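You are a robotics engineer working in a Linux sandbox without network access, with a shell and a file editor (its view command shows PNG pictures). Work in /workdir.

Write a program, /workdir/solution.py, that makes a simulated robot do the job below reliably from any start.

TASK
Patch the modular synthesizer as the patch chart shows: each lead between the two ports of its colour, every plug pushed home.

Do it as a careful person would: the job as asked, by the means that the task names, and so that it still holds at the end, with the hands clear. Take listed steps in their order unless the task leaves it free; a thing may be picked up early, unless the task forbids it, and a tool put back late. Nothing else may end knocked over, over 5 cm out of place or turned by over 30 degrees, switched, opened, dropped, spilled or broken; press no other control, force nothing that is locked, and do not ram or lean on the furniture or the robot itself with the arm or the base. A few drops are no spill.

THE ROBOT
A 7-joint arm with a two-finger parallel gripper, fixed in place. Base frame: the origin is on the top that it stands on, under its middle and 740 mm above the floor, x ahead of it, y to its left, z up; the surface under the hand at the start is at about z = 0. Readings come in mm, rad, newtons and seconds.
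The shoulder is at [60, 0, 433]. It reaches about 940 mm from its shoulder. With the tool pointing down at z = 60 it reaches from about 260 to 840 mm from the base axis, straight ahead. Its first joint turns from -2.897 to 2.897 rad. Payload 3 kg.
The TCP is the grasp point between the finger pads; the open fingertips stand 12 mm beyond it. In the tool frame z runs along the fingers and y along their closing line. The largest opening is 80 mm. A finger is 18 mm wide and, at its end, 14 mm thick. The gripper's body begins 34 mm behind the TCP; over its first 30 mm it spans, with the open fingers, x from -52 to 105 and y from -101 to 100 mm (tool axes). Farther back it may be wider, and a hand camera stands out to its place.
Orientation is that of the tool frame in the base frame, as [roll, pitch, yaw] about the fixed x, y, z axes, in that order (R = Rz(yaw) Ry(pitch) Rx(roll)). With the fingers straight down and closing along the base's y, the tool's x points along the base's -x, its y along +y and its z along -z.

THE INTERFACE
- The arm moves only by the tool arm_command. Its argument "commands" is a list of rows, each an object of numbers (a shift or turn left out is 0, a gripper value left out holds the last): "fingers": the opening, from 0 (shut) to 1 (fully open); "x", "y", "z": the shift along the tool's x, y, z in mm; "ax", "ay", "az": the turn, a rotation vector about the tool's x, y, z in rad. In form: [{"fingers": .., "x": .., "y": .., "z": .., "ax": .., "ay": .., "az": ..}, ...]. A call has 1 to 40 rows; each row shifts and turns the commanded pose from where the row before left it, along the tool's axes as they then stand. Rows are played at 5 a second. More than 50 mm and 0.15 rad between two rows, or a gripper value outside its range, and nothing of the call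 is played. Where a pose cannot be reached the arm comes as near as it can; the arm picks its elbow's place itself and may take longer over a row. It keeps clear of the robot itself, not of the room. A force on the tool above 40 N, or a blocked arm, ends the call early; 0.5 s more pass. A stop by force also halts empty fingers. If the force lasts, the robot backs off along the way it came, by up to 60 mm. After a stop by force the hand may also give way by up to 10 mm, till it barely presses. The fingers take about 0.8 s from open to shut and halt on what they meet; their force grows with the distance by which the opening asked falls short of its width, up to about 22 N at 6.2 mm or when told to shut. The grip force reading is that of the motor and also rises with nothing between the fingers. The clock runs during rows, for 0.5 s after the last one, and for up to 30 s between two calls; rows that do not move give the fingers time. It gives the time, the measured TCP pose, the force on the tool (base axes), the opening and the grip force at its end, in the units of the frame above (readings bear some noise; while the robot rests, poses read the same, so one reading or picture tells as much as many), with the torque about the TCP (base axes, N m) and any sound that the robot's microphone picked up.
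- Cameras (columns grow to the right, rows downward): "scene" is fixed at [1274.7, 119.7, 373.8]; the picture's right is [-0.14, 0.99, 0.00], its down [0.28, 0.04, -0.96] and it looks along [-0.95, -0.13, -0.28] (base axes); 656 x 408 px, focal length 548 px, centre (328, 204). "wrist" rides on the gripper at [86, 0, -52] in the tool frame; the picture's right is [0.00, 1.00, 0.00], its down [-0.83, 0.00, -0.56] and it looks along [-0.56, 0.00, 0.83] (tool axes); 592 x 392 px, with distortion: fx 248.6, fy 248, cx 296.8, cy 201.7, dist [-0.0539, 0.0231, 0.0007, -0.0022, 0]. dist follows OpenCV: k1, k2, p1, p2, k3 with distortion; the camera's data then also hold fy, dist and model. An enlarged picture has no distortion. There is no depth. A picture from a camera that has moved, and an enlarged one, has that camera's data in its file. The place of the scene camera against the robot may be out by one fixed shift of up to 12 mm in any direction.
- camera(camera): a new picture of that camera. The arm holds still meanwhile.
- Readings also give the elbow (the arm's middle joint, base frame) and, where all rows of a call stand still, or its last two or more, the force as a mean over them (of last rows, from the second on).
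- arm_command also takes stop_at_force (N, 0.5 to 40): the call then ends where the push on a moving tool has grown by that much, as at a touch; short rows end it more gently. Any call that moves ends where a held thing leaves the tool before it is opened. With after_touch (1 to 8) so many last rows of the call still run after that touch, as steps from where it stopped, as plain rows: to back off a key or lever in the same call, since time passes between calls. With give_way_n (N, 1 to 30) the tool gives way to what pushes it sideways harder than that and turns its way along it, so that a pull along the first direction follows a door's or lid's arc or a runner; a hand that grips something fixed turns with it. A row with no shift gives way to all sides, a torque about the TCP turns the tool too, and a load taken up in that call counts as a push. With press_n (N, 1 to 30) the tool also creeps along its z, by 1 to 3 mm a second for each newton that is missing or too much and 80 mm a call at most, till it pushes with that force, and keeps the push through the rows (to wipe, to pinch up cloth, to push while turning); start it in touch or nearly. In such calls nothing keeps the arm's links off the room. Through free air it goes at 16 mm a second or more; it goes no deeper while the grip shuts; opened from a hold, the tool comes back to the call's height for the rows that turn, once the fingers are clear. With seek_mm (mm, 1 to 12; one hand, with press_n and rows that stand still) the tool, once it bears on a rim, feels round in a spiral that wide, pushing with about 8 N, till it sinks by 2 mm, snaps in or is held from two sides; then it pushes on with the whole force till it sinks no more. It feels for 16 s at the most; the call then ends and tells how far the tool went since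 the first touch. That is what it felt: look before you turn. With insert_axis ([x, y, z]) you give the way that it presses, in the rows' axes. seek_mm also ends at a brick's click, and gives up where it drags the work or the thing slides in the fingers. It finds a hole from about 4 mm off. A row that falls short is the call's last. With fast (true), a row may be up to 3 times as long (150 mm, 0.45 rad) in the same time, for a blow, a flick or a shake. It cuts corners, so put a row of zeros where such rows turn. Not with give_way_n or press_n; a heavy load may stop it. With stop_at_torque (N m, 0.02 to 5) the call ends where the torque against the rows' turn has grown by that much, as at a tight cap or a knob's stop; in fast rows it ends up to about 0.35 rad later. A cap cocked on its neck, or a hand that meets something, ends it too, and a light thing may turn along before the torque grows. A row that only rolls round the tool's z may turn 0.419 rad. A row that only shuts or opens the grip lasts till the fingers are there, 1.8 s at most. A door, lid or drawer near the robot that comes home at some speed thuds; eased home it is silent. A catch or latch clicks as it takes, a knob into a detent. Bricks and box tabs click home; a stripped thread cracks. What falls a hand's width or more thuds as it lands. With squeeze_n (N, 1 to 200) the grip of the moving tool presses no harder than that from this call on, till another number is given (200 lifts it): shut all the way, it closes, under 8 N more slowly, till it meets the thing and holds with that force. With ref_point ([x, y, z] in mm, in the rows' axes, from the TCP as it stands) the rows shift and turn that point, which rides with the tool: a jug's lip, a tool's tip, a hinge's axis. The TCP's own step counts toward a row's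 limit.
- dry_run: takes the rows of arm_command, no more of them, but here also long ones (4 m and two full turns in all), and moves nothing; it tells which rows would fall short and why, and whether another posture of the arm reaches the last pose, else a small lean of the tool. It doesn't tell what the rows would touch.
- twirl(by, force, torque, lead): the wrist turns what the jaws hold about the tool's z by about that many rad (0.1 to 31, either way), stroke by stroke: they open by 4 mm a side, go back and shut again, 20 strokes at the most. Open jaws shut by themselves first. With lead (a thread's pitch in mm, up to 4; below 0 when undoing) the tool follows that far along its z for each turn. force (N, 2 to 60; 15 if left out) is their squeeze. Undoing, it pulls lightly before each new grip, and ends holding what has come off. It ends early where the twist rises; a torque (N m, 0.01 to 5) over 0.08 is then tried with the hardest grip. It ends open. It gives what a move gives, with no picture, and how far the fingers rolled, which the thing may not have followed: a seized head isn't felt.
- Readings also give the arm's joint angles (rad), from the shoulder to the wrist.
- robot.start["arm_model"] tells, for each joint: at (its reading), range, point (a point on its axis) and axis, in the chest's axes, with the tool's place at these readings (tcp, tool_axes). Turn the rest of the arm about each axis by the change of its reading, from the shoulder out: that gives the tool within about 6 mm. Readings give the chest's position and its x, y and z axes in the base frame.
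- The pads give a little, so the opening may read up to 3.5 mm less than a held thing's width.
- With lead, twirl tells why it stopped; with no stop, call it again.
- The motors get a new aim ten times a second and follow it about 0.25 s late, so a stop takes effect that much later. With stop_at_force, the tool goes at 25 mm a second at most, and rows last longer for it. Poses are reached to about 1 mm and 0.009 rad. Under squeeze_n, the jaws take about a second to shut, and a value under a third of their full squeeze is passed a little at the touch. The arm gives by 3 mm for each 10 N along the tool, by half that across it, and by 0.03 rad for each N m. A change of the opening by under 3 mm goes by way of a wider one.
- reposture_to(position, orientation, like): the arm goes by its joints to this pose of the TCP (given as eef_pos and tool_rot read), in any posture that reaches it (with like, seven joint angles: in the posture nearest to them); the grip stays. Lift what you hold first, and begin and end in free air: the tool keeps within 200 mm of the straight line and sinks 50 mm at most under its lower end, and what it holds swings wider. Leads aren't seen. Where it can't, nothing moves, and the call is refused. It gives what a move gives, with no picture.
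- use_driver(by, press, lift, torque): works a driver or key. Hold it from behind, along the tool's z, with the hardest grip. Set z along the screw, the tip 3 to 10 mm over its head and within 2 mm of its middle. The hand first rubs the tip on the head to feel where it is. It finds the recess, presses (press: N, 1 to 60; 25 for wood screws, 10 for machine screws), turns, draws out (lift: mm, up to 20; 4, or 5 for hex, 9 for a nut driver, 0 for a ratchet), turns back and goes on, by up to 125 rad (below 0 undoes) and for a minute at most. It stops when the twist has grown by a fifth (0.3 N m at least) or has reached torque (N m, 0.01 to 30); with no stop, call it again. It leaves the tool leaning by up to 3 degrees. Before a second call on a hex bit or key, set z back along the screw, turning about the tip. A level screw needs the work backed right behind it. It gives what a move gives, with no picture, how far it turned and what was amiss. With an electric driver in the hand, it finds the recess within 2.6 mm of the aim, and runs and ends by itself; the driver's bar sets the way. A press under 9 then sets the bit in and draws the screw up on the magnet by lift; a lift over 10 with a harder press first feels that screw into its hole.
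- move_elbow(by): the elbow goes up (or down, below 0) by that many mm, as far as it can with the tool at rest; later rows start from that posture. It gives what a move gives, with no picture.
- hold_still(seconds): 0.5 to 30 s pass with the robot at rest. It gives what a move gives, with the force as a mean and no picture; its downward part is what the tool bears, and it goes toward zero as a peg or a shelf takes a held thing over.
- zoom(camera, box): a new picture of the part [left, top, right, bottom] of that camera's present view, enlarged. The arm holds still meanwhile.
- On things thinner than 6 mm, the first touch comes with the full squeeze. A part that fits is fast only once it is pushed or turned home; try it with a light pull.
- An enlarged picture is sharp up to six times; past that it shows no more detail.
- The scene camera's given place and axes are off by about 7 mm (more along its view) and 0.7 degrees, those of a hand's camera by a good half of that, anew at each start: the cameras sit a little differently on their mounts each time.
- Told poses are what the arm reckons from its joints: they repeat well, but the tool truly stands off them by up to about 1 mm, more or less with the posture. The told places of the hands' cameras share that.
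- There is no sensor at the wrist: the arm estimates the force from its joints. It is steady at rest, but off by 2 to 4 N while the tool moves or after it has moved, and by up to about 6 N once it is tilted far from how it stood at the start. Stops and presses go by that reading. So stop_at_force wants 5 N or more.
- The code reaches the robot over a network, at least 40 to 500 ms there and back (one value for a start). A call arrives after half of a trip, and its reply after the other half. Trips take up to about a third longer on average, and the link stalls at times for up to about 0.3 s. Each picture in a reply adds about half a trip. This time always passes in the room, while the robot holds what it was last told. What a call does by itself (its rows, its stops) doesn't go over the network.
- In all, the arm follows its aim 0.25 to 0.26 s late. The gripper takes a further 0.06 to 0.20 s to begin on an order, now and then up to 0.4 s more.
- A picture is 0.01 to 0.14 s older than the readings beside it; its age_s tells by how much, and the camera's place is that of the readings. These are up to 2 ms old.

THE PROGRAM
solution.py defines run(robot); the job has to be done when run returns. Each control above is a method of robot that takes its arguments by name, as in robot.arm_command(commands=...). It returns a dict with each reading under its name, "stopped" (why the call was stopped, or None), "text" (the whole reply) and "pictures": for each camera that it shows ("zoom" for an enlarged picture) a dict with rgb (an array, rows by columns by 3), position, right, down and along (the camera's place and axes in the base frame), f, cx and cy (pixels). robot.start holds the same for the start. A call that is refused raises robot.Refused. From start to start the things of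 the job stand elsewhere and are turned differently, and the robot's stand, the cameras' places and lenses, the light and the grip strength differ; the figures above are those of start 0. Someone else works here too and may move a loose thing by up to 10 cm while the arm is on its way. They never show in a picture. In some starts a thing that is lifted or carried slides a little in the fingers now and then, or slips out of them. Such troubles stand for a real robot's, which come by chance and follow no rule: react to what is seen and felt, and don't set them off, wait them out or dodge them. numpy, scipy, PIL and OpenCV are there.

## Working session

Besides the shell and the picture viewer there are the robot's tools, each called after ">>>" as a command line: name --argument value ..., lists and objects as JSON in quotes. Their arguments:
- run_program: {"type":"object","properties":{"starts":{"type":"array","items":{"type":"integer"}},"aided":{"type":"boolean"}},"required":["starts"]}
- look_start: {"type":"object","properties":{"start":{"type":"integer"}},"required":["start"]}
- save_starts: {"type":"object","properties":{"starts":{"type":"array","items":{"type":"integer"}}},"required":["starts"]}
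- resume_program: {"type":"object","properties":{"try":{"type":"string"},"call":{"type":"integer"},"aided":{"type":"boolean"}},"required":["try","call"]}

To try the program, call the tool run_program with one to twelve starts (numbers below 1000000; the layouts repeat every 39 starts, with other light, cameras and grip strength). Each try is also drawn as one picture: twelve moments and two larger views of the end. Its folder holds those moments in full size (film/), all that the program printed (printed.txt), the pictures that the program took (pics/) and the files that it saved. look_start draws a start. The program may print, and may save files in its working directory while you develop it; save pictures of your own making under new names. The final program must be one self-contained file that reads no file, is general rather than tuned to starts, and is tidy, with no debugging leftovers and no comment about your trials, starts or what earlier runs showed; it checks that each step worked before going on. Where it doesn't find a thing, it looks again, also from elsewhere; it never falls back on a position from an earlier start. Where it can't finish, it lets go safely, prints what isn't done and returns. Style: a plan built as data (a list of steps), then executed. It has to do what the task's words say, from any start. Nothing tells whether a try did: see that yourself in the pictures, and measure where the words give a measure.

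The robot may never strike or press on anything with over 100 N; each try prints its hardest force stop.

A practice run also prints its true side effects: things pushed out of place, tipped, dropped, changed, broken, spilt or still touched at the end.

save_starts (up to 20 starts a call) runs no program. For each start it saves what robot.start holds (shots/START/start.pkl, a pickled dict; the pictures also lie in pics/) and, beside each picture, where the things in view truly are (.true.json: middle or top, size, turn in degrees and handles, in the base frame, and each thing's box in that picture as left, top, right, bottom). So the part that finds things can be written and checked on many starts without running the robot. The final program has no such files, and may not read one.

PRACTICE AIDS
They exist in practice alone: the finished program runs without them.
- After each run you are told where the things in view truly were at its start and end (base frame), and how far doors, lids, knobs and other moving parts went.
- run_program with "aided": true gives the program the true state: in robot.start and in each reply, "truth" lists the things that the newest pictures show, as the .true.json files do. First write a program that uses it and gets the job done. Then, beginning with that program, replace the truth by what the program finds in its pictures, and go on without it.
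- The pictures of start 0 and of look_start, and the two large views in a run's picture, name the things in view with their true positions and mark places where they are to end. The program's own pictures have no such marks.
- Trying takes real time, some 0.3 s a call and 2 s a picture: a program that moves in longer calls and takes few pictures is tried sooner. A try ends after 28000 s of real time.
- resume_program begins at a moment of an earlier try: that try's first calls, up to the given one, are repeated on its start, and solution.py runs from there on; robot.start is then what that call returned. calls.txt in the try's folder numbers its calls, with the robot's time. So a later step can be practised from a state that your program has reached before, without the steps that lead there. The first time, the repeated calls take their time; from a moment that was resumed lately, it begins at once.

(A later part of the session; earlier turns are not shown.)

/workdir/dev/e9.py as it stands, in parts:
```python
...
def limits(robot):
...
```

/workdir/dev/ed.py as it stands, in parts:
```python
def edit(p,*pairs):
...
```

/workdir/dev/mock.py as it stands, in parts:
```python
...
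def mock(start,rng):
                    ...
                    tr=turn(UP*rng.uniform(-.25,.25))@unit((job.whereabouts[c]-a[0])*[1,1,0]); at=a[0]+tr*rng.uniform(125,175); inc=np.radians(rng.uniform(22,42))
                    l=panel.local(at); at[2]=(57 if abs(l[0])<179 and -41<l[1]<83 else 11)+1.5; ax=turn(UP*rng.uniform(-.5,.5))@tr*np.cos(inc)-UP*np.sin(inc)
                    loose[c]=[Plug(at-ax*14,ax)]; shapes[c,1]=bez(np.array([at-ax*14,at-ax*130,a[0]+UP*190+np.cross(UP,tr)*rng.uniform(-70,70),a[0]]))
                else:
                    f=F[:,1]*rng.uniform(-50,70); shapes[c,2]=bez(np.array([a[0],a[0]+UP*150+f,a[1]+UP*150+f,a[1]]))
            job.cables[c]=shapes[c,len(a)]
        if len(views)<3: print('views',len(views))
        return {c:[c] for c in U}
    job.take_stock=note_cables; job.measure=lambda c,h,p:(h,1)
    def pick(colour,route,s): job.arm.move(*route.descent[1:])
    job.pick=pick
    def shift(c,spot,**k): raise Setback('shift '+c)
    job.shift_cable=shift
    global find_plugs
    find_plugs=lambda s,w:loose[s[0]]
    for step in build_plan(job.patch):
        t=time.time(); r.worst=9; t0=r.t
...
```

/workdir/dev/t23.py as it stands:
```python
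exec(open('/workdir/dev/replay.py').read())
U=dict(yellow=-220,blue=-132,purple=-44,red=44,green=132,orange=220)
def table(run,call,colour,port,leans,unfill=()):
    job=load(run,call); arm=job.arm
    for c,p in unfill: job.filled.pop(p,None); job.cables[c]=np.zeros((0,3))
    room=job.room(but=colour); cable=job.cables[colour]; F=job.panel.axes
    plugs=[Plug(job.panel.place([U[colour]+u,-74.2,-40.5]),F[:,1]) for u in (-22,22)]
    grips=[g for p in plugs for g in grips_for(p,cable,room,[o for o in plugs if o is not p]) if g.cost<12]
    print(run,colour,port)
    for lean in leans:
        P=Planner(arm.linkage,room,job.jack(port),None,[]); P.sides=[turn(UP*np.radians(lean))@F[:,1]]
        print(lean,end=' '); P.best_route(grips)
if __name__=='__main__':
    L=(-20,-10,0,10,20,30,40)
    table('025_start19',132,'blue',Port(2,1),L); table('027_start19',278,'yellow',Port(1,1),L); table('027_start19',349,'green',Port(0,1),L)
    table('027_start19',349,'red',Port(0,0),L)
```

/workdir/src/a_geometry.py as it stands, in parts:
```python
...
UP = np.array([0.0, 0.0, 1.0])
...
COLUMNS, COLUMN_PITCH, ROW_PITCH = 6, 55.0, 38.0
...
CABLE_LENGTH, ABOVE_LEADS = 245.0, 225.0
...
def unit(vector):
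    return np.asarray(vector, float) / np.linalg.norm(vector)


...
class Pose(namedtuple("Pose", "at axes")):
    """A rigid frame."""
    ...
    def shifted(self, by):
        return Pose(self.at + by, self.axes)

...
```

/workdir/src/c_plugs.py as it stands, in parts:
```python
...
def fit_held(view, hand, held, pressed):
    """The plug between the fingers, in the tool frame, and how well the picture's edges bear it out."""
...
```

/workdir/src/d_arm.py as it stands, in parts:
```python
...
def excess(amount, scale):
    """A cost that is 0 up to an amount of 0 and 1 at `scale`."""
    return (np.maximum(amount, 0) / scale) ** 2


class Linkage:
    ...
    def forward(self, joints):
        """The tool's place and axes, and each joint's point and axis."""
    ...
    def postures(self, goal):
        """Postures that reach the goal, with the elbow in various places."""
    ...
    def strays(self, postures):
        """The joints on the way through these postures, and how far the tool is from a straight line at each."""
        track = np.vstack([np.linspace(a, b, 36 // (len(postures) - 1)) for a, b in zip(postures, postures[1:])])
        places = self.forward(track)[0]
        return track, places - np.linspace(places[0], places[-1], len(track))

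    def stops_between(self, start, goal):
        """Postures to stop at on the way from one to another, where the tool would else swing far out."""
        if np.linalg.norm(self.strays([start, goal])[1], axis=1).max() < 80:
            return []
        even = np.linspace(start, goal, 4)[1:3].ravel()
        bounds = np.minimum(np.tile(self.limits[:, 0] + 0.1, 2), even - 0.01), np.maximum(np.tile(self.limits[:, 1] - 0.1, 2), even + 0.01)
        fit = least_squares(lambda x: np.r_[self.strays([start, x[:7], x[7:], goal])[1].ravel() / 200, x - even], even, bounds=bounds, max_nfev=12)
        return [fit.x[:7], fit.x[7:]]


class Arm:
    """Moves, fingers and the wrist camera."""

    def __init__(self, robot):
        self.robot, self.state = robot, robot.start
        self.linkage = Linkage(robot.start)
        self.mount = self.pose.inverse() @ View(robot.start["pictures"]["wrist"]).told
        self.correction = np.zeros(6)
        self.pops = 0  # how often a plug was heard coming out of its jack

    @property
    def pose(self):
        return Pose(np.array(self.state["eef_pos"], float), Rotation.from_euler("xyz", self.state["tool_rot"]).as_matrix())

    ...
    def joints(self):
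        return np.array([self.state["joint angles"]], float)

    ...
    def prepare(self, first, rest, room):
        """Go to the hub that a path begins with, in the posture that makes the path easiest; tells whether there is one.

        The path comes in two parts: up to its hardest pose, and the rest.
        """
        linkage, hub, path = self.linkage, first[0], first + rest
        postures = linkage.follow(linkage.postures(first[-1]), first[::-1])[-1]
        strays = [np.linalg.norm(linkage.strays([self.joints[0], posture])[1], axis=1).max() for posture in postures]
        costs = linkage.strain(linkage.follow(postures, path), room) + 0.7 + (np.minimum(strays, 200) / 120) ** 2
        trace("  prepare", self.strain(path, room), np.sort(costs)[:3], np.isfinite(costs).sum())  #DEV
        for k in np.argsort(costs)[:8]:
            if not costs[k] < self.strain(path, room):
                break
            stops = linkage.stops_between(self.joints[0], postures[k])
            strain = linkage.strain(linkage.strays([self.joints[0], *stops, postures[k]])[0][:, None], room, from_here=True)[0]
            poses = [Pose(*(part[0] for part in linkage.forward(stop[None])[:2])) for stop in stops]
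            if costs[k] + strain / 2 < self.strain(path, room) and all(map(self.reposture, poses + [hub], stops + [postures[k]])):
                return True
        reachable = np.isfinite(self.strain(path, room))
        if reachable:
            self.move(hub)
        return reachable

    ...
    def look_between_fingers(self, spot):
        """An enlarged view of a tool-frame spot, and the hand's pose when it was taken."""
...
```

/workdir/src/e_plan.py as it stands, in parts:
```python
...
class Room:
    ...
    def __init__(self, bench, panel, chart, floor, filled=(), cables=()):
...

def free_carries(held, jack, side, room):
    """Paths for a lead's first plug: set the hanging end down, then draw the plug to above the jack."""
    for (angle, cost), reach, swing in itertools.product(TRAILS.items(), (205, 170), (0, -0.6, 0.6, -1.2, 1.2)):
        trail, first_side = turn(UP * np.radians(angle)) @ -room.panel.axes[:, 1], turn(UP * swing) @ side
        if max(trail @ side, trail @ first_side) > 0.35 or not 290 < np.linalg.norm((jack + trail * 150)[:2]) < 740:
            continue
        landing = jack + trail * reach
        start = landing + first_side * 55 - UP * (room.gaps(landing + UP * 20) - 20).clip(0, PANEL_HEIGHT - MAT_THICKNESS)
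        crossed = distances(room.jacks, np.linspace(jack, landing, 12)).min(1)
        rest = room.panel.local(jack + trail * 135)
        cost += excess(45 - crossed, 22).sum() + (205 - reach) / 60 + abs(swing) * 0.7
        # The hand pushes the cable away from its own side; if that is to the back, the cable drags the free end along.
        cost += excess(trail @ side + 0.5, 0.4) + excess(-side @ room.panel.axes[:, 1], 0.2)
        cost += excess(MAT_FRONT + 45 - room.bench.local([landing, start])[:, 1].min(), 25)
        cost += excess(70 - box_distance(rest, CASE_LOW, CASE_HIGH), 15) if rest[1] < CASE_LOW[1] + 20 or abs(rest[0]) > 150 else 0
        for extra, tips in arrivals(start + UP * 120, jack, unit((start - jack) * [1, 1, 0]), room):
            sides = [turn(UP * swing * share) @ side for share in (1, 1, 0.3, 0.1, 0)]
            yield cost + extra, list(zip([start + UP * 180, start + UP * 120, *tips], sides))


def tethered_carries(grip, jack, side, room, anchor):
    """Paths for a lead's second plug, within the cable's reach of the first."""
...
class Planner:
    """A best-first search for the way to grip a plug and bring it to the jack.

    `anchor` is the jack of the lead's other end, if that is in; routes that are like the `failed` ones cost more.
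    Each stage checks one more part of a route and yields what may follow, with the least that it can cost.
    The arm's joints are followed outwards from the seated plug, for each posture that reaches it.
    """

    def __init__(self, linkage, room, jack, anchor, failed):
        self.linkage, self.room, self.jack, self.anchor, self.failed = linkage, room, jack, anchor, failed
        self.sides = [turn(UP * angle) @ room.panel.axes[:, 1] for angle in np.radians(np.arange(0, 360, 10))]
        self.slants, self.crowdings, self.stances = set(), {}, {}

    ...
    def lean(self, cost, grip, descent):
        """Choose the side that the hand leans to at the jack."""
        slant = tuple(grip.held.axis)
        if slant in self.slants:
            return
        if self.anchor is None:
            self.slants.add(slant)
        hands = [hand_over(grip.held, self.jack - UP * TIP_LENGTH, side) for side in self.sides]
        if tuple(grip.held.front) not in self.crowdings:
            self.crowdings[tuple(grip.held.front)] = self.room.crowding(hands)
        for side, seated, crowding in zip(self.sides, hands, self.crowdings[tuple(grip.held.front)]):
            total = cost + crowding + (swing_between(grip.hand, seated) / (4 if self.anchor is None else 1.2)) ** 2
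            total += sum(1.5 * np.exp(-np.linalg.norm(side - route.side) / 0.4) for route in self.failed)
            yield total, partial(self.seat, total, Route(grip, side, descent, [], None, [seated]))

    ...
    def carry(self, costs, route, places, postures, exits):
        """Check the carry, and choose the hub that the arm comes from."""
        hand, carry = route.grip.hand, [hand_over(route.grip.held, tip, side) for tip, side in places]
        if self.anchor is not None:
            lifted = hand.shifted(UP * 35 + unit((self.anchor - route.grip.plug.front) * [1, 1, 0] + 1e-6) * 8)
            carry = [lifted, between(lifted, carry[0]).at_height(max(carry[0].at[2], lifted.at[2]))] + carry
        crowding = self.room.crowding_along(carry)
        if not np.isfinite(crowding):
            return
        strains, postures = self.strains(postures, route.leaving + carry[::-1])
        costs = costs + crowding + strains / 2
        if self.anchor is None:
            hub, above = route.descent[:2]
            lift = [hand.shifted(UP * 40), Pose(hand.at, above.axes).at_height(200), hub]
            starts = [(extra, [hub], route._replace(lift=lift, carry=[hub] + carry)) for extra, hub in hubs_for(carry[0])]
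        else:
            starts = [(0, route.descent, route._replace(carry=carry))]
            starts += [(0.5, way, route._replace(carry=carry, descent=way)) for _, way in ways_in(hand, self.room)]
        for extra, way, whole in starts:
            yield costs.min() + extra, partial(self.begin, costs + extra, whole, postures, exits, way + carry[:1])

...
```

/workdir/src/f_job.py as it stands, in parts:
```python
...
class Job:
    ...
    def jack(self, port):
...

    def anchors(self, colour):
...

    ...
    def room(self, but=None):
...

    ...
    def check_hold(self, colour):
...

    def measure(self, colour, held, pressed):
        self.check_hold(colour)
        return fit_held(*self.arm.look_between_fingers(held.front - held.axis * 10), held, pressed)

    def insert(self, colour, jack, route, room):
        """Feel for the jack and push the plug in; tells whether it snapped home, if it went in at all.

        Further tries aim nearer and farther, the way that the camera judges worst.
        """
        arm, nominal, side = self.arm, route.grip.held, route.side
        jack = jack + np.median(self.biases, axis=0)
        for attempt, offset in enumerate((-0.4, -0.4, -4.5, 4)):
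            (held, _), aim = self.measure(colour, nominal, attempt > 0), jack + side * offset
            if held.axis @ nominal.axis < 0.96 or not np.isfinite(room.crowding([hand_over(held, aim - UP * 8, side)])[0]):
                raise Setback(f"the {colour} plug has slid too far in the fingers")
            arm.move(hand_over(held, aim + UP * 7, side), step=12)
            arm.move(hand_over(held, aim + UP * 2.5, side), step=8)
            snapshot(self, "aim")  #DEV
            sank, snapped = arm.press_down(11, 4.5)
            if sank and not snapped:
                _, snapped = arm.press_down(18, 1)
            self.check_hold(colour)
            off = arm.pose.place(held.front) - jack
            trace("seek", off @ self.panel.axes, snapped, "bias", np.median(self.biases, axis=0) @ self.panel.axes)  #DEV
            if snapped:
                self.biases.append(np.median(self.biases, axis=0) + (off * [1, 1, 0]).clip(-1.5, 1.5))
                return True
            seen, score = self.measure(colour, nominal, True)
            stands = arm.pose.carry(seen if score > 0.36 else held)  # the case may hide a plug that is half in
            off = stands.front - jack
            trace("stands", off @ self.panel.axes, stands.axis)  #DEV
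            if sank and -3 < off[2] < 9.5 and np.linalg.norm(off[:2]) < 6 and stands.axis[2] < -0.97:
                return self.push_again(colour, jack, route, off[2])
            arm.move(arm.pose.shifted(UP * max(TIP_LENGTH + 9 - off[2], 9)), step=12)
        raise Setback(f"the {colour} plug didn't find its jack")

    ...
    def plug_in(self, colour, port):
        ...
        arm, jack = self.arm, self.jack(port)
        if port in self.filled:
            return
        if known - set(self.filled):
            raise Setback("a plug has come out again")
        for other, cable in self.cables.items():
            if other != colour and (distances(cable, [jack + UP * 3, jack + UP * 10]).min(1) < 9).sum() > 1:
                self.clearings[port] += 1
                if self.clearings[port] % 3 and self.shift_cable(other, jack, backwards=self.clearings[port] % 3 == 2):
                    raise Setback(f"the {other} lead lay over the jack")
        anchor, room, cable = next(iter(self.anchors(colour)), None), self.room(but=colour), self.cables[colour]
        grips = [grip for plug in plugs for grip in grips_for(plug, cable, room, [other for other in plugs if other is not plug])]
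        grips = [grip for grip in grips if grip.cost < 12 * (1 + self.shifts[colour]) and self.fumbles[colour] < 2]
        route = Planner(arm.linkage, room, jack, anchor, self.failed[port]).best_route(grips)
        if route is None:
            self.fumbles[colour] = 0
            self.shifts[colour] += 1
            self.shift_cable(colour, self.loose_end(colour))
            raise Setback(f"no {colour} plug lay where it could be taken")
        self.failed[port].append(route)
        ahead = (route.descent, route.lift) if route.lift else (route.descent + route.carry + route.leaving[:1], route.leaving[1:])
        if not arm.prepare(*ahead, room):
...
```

View /tmp/m.png

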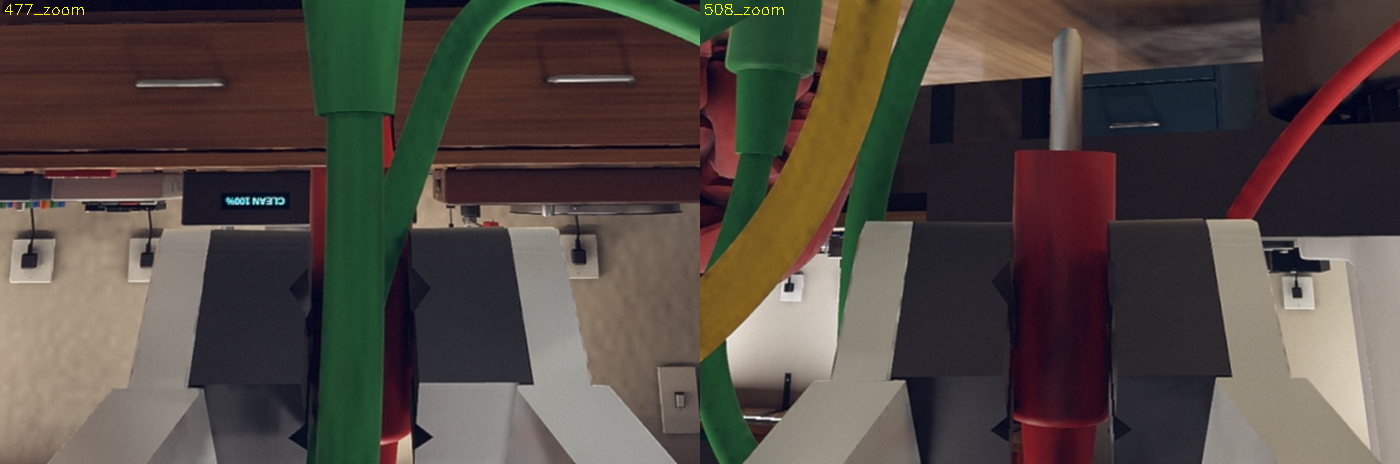

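```bash
cd /workdir; python3 - <<'E'
exec(open('dev/ed.py').read())
edit('src/d_arm.py',
(('    def stops_between(','\n\nclass Arm'),'''    def ways_between(self, start, goal):
        """Lists of postures to stop at on the way from one to another: lest the tool swing far out, or the upper arm lean far back."""
        if np.linalg.norm(self.strays([start, goal])[1], axis=1).max() < 80:
            yield []
        else:
            even = np.linspace(start, goal, 4)[1:3].ravel()
            bounds = np.minimum(np.tile(self.limits[:, 0] + 0.1, 2), even - 0.01), np.maximum(np.tile(self.limits[:, 1] - 0.1, 2), even + 0.01)
            fit = least_squares(lambda x: np.r_[self.strays([start, x[:7], x[7:], goal])[1].ravel() / 200, x - even], even, bounds=bounds, max_nfev=12)
            yield [fit.x[:7], fit.x[7:]]
        midway = (start + goal) / 2
        yield [midway - 0.7 * np.array([0, midway[1], 0, abs(midway[1]), 0, 0, 0])]
'''),
(('            stops = linkage.stops_between','        reachable = np.isfinite'),'''            for stops in linkage.ways_between(self.joints[0], postures[k]):
                track = linkage.strays([self.joints[0], *stops, postures[k]])[0]
                strain = linkage.strain(track[:, None], room, from_here=True)[0]
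                poses = [Pose(*(part[0] for part in linkage.forward(stop[None])[:2])) for stop in stops]
                if (costs[k] + strain / 2 < self.strain(path, room) and all(pose.at[2] > ABOVE_LEADS + 40 for pose in poses)
                        and all(map(self.reposture, poses + [hub], stops + [postures[k]]))):
                    return True
'''))
edit('src/e_plan.py',
('def free_carries(held, jack, side, room):','def free_carries(held, jack, side, room, partner):'),
('''        cost += excess(trail @ side + 0.5, 0.4) + excess(-side @ room.panel.axes[:, 1], 0.2)
''','''        cost += excess(trail @ side + 0.5, 0.4) + excess(-side @ room.panel.axes[:, 1], 0.2)
        # A cable that is bowed away from a partner jack in the row ahead would later flop over the jacks between them.
        bow = np.cross(trail, -side)[2] * np.sign((partner - jack) @ room.panel.axes[:, 0])
        cost += excess(0.3 - bow, 0.17) * ((jack - partner) @ room.panel.axes[:, 1] > ROW_PITCH / 2)
'''),
('''    `anchor` is the jack of the lead's other end, if that is in; routes''','''    `partner` is the jack for the lead's other end, which is in if `tethered`; routes'''),
('''    def __init__(self, linkage, room, jack, anchor, failed):
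        self.linkage, self.room, self.jack, self.anchor, self.failed = linkage, room, jack, anchor, failed''',
'''    def __init__(self, linkage, room, jack, partner, tethered, failed):
        self.linkage, self.room, self.jack, self.partner, self.tethered, self.failed = linkage, room, jack, partner, tethered, failed'''),
('''        if self.anchor is None:
            self.slants.add''','''        if not self.tethered:
            self.slants.add'''),
('(4 if self.anchor is None else 1.2)','(1.2 if self.tethered else 4)'),
('''        if self.anchor is None:
            carries = free_carries(route.grip.held, self.jack, route.side, self.room)
        else:
            carries = tethered_carries(route.grip, self.jack, route.side, self.room, self.anchor)
''','''        carries = (tethered_carries if self.tethered else free_carries)(route.grip, self.jack, route.side, self.room, self.partner)
'''),
('def free_carries(held, jack,','def free_carries(grip, jack,'),
('''        if self.anchor is not None:
            lifted = hand.shifted(UP * 35 + unit((self.anchor -''','''        if self.tethered:
            lifted = hand.shifted(UP * 35 + unit((self.partner -'''),
('''        if self.anchor is None:
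            hub, above''','''        if not self.tethered:
            hub, above'''))
edit('src/f_job.py',
('''        anchor, room, cable = next(iter(self.anchors(colour)), None), self.room(but=colour), self.cables[colour]
''','''        (partner,), room, cable = set(self.patch[colour]) - {port}, self.room(but=colour), self.cables[colour]
'''),
('Planner(arm.linkage, room, jack, anchor, self.failed[port])','Planner(arm.linkage, room, jack, self.jack(partner), partner in self.filled, self.failed[port])'),
('backwards=self.clearings[port] % 3 == 2)','backwards=self.clearings[port] % 3 == 1 + port.row)'),
('''    def measure(self, colour, held, pressed):
        self.check_hold(colour)
        return fit_held(*self.arm.look_between_fingers(held.front - held.axis * 10), held, pressed)
''','''    def measure(self, colour, nominal, last, pressed):
        """The plug in the tool frame; as it was last, if a lead or the case hides it."""
        self.check_hold(colour)
        seen, score = fit_held(*self.arm.look_between_fingers(nominal.front - nominal.axis * 10), nominal, pressed)
        return seen if score > 0.36 else last
'''),
('''        jack = jack + np.median(self.biases, axis=0)
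''','''        jack, held = jack + np.median(self.biases, axis=0), nominal
'''),
('''(held, _), aim = self.measure(colour, nominal, attempt > 0), jack''','''held, aim = self.measure(colour, nominal, held, attempt > 0), jack'''),
('''            seen, score = self.measure(colour, nominal, True)
            stands = arm.pose.carry(seen if score > 0.36 else held)  # the case may hide a plug that is half in
''','''            stands = arm.pose.carry(self.measure(colour, nominal, held, True))
'''))
E
grep -n "anchor" src/e_plan.py; sed -i 's/job.measure=lambda c,h,p:(h,1)/job.measure=lambda c,h,l,p:h/' dev/mock.py; sed -i 's/job.jack(port),None,\[\])/job.jack(port),job.jack((set(job.patch[colour])-{port}).pop()),False,[])/' dev/t23.py; python3 dev/t23.py; (time python3 dev/mock.py 11 4) > /tmp/m1.txt 2>&1 & (python3 dev/mock.py 9 0) > /tmp/m2.txt 2>&1; wait; cut -c1-130 /tmp/m1.txt /tmp/m2.txt
```

```text
173:def tethered_carries(grip, jack, side, room, anchor):
179:        span = np.linalg.norm(stage + UP * TIP_LENGTH - anchor)
025_start19 blue Port(column=2, row=1)
-20 route slant 40 skew 0 lean -20 cost 9.2 grip 2.9 n 144 via [ -84. -126.   74.] [-17. -25.  28.]
-10 route slant 40 skew 0 lean -10 cost 9.2 grip 2.9 n 145 via [ -64. -138.   74.] [-13. -27.  28.]
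0 route slant 40 skew 0 lean 0 cost 9.6 grip 2.9 n 150 via [  -2. -178.   74.] [ -0. -30.  28.]
10 route slant 40 skew 0 lean 10 cost 10.4 grip 2.9 n 171 via [  -6. -169.   74.] [ -1. -30.  28.]
20 route slant 48 skew 0 lean 20 cost 10.9 grip 1.9 n 173 via [  41. -169.   74.] [  7. -29.  28.]
30 route slant 40 skew 0 lean 30 cost 12.2 grip 2.9 n 188 via [  26. -150.   74.] [  5. -30.  28.]
40 route slant 36 skew 0 lean 40 cost 14.3 grip 6.4 n 193 via [  18. -156.   74.] [  3. -30.  28.]
027_start19 yellow Port(column=1, row=1)
-20 route slant 43 skew 12 lean -20 cost 11.7 grip 2.5 n 132 via [ -58. -146.   74.] [-11. -28.  28.]
-10 route slant 40 skew 12 lean -10 cost 9.7 grip 3.6 n 120 via [ -64. -138.   74.] [-13. -27.  28.]
0 route slant 40 skew 12 lean 0 cost 9.6 grip 3.6 n 139 via [  -2. -178.   74.] [ -0. -30.  28.]
10 route slant 43 skew 12 lean 10 cost 10.3 grip 2.5 n 125 via [  -6. -169.   74.] [ -1. -30.  28.]
20 route slant 48 skew 12 lean 20 cost 9.1 grip 2.6 n 134 via [  14. -152.   74.] [  3. -30.  28.]
30 route slant 48 skew 12 lean 30 cost 12.0 grip 2.6 n 174 via [   4. -150.   74.] [  1. -30.  28.]
40 route slant 43 skew 12 lean 40 cost 17.0 grip 2.5 n 123 via [  48. -143.   74.] [  9. -28.  28.]
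027_start19 green Port(column=0, row=1)
-20 route slant 43 skew 0 lean -20 cost 9.1 grip 1.8 n 162 via [ -58. -146.   74.] [-11. -28.  28.]
-10 route slant 43 skew 0 lean -10 cost 7.1 grip 1.8 n 154 via [ -49. -167.   74.] [ -8. -29.  28.]
0 route slant 48 skew 0 lean 0 cost 7.9 grip 1.9 n 170 via [  -2. -178.   74.] [ -0. -30.  28.]
10 route slant 48 skew 0 lean 10 cost 8.4 grip 1.9 n 132 via [  -6. -169.   74.] [ -1. -30.  28.]
20 route slant 48 skew 0 lean 20 cost 9.4 grip 1.9 n 142 via [ -39. -145.   74.] [ -8. -29.  28.]
30 route slant 54 skew 0 lean 30 cost 7.6 grip 2.2 n 130 via [  57. -143.   74.] [ 11. -28.  28.]
40 route slant -62 skew -0 lean 40 cost 13.4 grip 4.2 n 186 via [  -5. -150.   74.] [ -1. -30.  28.]
027_start19 red Port(column=0, row=0)
-20 route slant 40 skew 0 lean -20 cost 14.9 grip 2.9 n 137 via [ 147. -146.   74.] [ 21. -21.  28.]
-10 route slant 36 skew 0 lean -10 cost 20.6 grip 7.5 n 143 via [ 141. -138.   74.] [ 21. -21.  28.]
0 route slant 43 skew 0 lean 0 cost 12.6 grip 1.8 n 182 via [ -71. -132.   74.] [-14. -26.  28.]
10 route slant 40 skew 0 lean 10 cost 9.0 grip 2.9 n 131 via [ 125. -127.   74.] [ 21. -21.  28.]
20 route slant 43 skew 0 lean 20 cost 11.8 grip 1.8 n 149 via [ 116. -124.   74.] [ 20. -22.  28.]
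30 route slant -54 skew -0 lean 30 cost 16.7 grip 9.1 n 154 via [ 107. -123.   74.] [ 20. -23.  28.]
40 route slant 54 skew 0 lean 40 cost 16.3 grip 2.2 n 149 via [  -5. -115.   74.] [ -1. -30.  28.]
== start 11
shelf at start 294
survey views 1 3 4 shelf 189
purple 5B    route slant 40 skew -0 lean 40 cost 5.1 grip 3.0 n 159 via [ -35. -163.   74.] [ -6. -29.  28.]
purple 3B    route slant 48 skew 0 lean 170 cost 2.0 grip 0.7 n 130 via [-15. -84.  50.] [ -5. -30.  28.]
orange 4B    route slant 43 skew -0 lean 40 cost 10.3 grip 1.8 n 242 via [ -35. -163.   74.] [ -6. -29.  73.]
       margin 0.29 cpu 12.4
orange 5F    route slant 54 skew -21 lean 150 cost 4.8 grip 3.6 n 185 via [-42. -74.  50.] [-15. -26.  28.]
blue   2B    route slant 40 skew -0 lean 30 cost 11.7 grip 3.0 n 234 via [  26. -150.   74.] [  5. -30.  28.]
  FAIL the way to the jack is out of reach
       margin 0.29 cpu 15.9
blue   4F    route slant 54 skew 12 lean -180 cost 2.5 grip 1.2 n 50 via [  0. -85.  50.] [  0. -30.  28.]
yellow 1B    route slant 40 skew -0 lean 20 cost 12.1 grip 3.0 n 293 via [  41. -169.   74.] [  7. -29.  28.]
       margin 0.14 cpu 17.8
yellow 3F    route slant 54 skew -12 lean 170 cost 2.9 grip 2.1 n 43 via [-15. -84.  50.] [ -5. -30.  28.]
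green  0B    route slant 48 skew -0 lean 20 cost 9.3 grip 1.9 n 319 via [ -39. -145.   74.] [ -8. -29.  28.]
       margin 0.07 cpu 18.5
green  2F    route slant 43 skew -12 lean -180 cost 3.9 grip 2.6 n 65 via [ -0. -85.  50.] [ -0. -30.  28.]
red    0F    route slant 40 skew -0 lean 0 cost 15.1 grip 3.0 n 279 via [ -71. -132.   74.] [-14. -26.  28.]
       margin 0.09 cpu 21.7
red    1F    route slant 43 skew -21 lean -180 cost 6.3 grip 4.4 n 157 via [ -0. -85.  50.] [ -0. -30.  28.]
sim time 541 repostures 16 shelf gap 26
== start 4
shelf at start 252
survey views 1 3 4 shelf 89
purple 5B    route slant 43 skew 0 lean 40 cost 4.5 grip 1.8 n 157 via [ -35. -163.   74.] [ -6. -29.  28.]
purple 3B    route slant 48 skew 21 lean -170 cost 4.3 grip 3.1 n 101 via [ 15. -84.  50.] [  5. -30.  28.]
orange 4B    route slant 43 skew 0 lean 40 cost 10.1 grip 1.8 n 230 via [ -35. -163.   74.] [ -6. -29.  73.]
       margin 0.35 cpu 12.7
orange 5F    route slant 54 skew 0 lean 160 cost 3.3 grip 2.1 n 48 via [-29. -80.  50.] [-10. -28.  28.]
blue   2B    route slant 36 skew 0 lean 40 cost 14.6 grip 7.9 n 244 via [  -5. -150.   74.] [ -1. -30.  28.]
       margin 0.20 cpu 14.4
blue   4F    route slant 54 skew -0 lean 160 cost 1.3 grip 0.5 n 42 via [-29. -80.  50.] [-10. -28.  28.]
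yellow 1B    route slant 43 skew 12 lean 40 cost 14.9 grip 2.6 n 257 via [  48. -143.   74.] [  9. -28.  28.]
  FAIL the way to the jack is out of reach
       margin 0.25 cpu 20.8
yellow 3F    route slant -84 skew -0 lean -180 cost 3.9 grip 2.2 n 45 via [  0. -85.  50.] [  0. -30.  28.]
green  0B    route slant 43 skew 0 lean 30 cost 8.5 grip 1.8 n 274 via [  57. -143.   74.] [ 11. -28.  28.]
       margin 0.16 cpu 16.2
green  2F    route slant -84 skew -0 lean -180 cost 5.2 grip 3.5 n 26 via [  0. -85.  50.] [  0. -30.  28.]
red    0F    route slant 40 skew 0 lean -110 cost 15.5 grip 3.0 n 263 via [ -49. -164.   74.] [ -9. -29.  73.]
       margin 0.31 cpu 15.3
red    1F    route slant -84 skew -0 lean -180 cost 7.6 grip 3.8 n 243 via [  0. -85.  50.] [  0. -30.  28.]
       margin 0.20 cpu 13.0
sim time 568 repostures 24 shelf gap 30

real	4m13.320s
user	3m39.211s
sys	0m0.178s
== start 9
shelf at start 191
survey views 1 3 4 shelf 115
purple 5B    route slant 43 skew 0 lean -50 cost 6.3 grip 1.8 n 275 via [   2. -193.   74.] [  0. -30.  28.]
       margin 0.24 cpu 13.9
purple 3B    route slant 54 skew 0 lean -180 cost 1.9 grip 0.7 n 66 via [  0. -85.  50.] [ -0. -30.  28.]
orange 4B    route slant 43 skew 0 lean -40 cost 14.1 grip 1.8 n 237 via [-167.    7.  120.] [-30.   1.  28.]
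       margin 0.35 cpu 17.5
orange 5F    route slant 54 skew -12 lean 160 cost 5.3 grip 2.0 n 188 via [-29. -80.  50.] [-10. -28.  28.]
blue   2B    route slant 40 skew 0 lean -40 cost 16.0 grip 3.0 n 228 via [-110. -103.   74.] [-22. -21.  73.]
       margin 0.28 cpu 15.6
blue   4F    route slant 54 skew -12 lean 150 cost 3.3 grip 2.2 n 66 via [-42. -74.  50.] [-15. -26.  28.]
yellow 1B    route slant 40 skew 0 lean 110 cost 13.9 grip 3.0 n 255 via [  51. -196.   74.] [  8. -29.  28.]
       margin 0.12 cpu 15.8
yellow 3F    route slant 54 skew 0 lean -170 cost 1.8 grip 0.5 n 83 via [ 15. -84.  50.] [  5. -30.  28.]
green  0B    route slant -54 skew 12 lean 30 cost 18.6 grip 9.9 n 284 via [   4. -150.   74.] [  1. -30.  28.]
       margin 0.12 cpu 17.7
green  2F    route slant -84 skew -0 lean -180 cost 4.1 grip 2.3 n 82 via [  0. -85.  50.] [  0. -30.  28.]
red    0F    route slant 40 skew 0 lean -110 cost 15.5 grip 3.0 n 248 via [ -93. -164.   74.] [-15. -26.  73.]
       margin 0.35 cpu 16.0
red    1F    route slant 43 skew -21 lean 170 cost 6.5 grip 4.5 n 98 via [-15. -84.  50.] [ -5. -30.  28.]
sim time 600 repostures 24 shelf gap 18
== start 0
shelf at start 127
survey views 1 3 4 shelf 106
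purple 5B    route slant 40 skew 0 lean 40 cost 6.2 grip 3.0 n 176 via [ -35. -163.   74.] [ -6. -29.  28.]
purple 3B    route slant 40 skew 12 lean -180 cost 5.0 grip 2.1 n 530 via [  0. -85.  50.] [  0. -30.  28.]
       margin 0.26 cpu 14.7
orange 4B    route slant 40 skew -12 lean 40 cost 9.9 grip 3.8 n 148 via [ -88. -156.   74.] [-15. -26.  28.]
orange 5F    route slant -72 skew -12 lean -180 cost 5.8 grip 4.2 n 222 via [  0. -85.  50.] [  0. -30.  28.]
blue   2B    route slant 40 skew 0 lean 40 cost 5.3 grip 3.0 n 109 via [ -35. -163.   74.] [ -6. -29.  28.]
blue   4F    route slant -72 skew -0 lean -180 cost 3.9 grip 2.4 n 313 via [  0. -85.  50.] [  0. -30.  28.]
       margin 0.32 cpu 15.2
yellow 1B    route slant 43 skew 0 lean 90 cost 5.3 grip 1.8 n 136 via [  -2. -198.   74.] [ -0. -30.  28.]
yellow 3F    route slant -84 skew 0 lean -180 cost 3.4 grip 2.0 n 174 via [  0. -85.  50.] [  0. -30.  28.]
green  0B    route slant 43 skew 0 lean 30 cost 4.2 grip 1.8 n 121 via [ -28. -157.   74.] [ -5. -30.  28.]
green  2F    route slant -84 skew 0 lean -180 cost 3.8 grip 2.0 n 205 via [  0. -85.  50.] [  0. -30.  28.]
red    0F    route slant 43 skew 0 lean 90 cost 6.4 grip 1.8 n 187 via [  48. -178.   74.] [  8. -29.  28.]
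red    1F    route slant -84 skew -0 lean -180 cost 4.2 grip 2.0 n 134 via [  0. -85.  50.] [  0. -30.  28.]
sim time 541 repostures 13 shelf gap 99
```

```bash
cd /workdir && ls && wc -l src/*.py && ls dev runs 2>/dev/null | head -100
```

```text
dev
pics
runs
shots
solution.py
src
start0
view
  193 src/a_geometry.py
  223 src/b_panel.py
  225 src/c_plugs.py
  295 src/d_arm.py
  351 src/e_plan.py
  434 src/f_job.py
 1721 total
dev:
aims.py
arch.py
base.py
build.sh
cal0.pkl
col.py
e1.py
e10.py
e11.py
e2.py
e3.py
e4.py
e5.py
e6.py
e7.py
e8.py
e9.py
ed.py
geo.py
hooks.py
k2.py
k3.py
k4.py
k5.py
k6.py
k7.py
kin.py
lay.py
log.sh
looks.py
mock.py
mont.py
offline.py
quiet.py
replay.py
src_v1
src_v2
src_v3
src_v4
src_v5
src_v6
src_v7
sum.sh
sv0.pkl
sv10.pkl
sv13.pkl
sv6.pkl
t1.py
t10.py
t11.py
t12.py
t13.py
t14.py
t15.py
t16.py
t17.py
t18.py
t19.py
t2.py
t20.py
t21.py
t22.py
t23.py
t24.py
t25.py
t3.py
t4.py
t5.py
t6.py
t7.py
t8.py
t9.py
twist.py
variants.py

runs:
002_start1
004_start0
005_start0
006_start0
007_start0
008_start0
008_start39
009_start0
010_start0
012_start0
012_start117
012_start156
012_start195
012_start234
012_start273
012_start312
012_start351
012_start39
012_start390
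012_start429
012_start78
013_start10
013_start117
```

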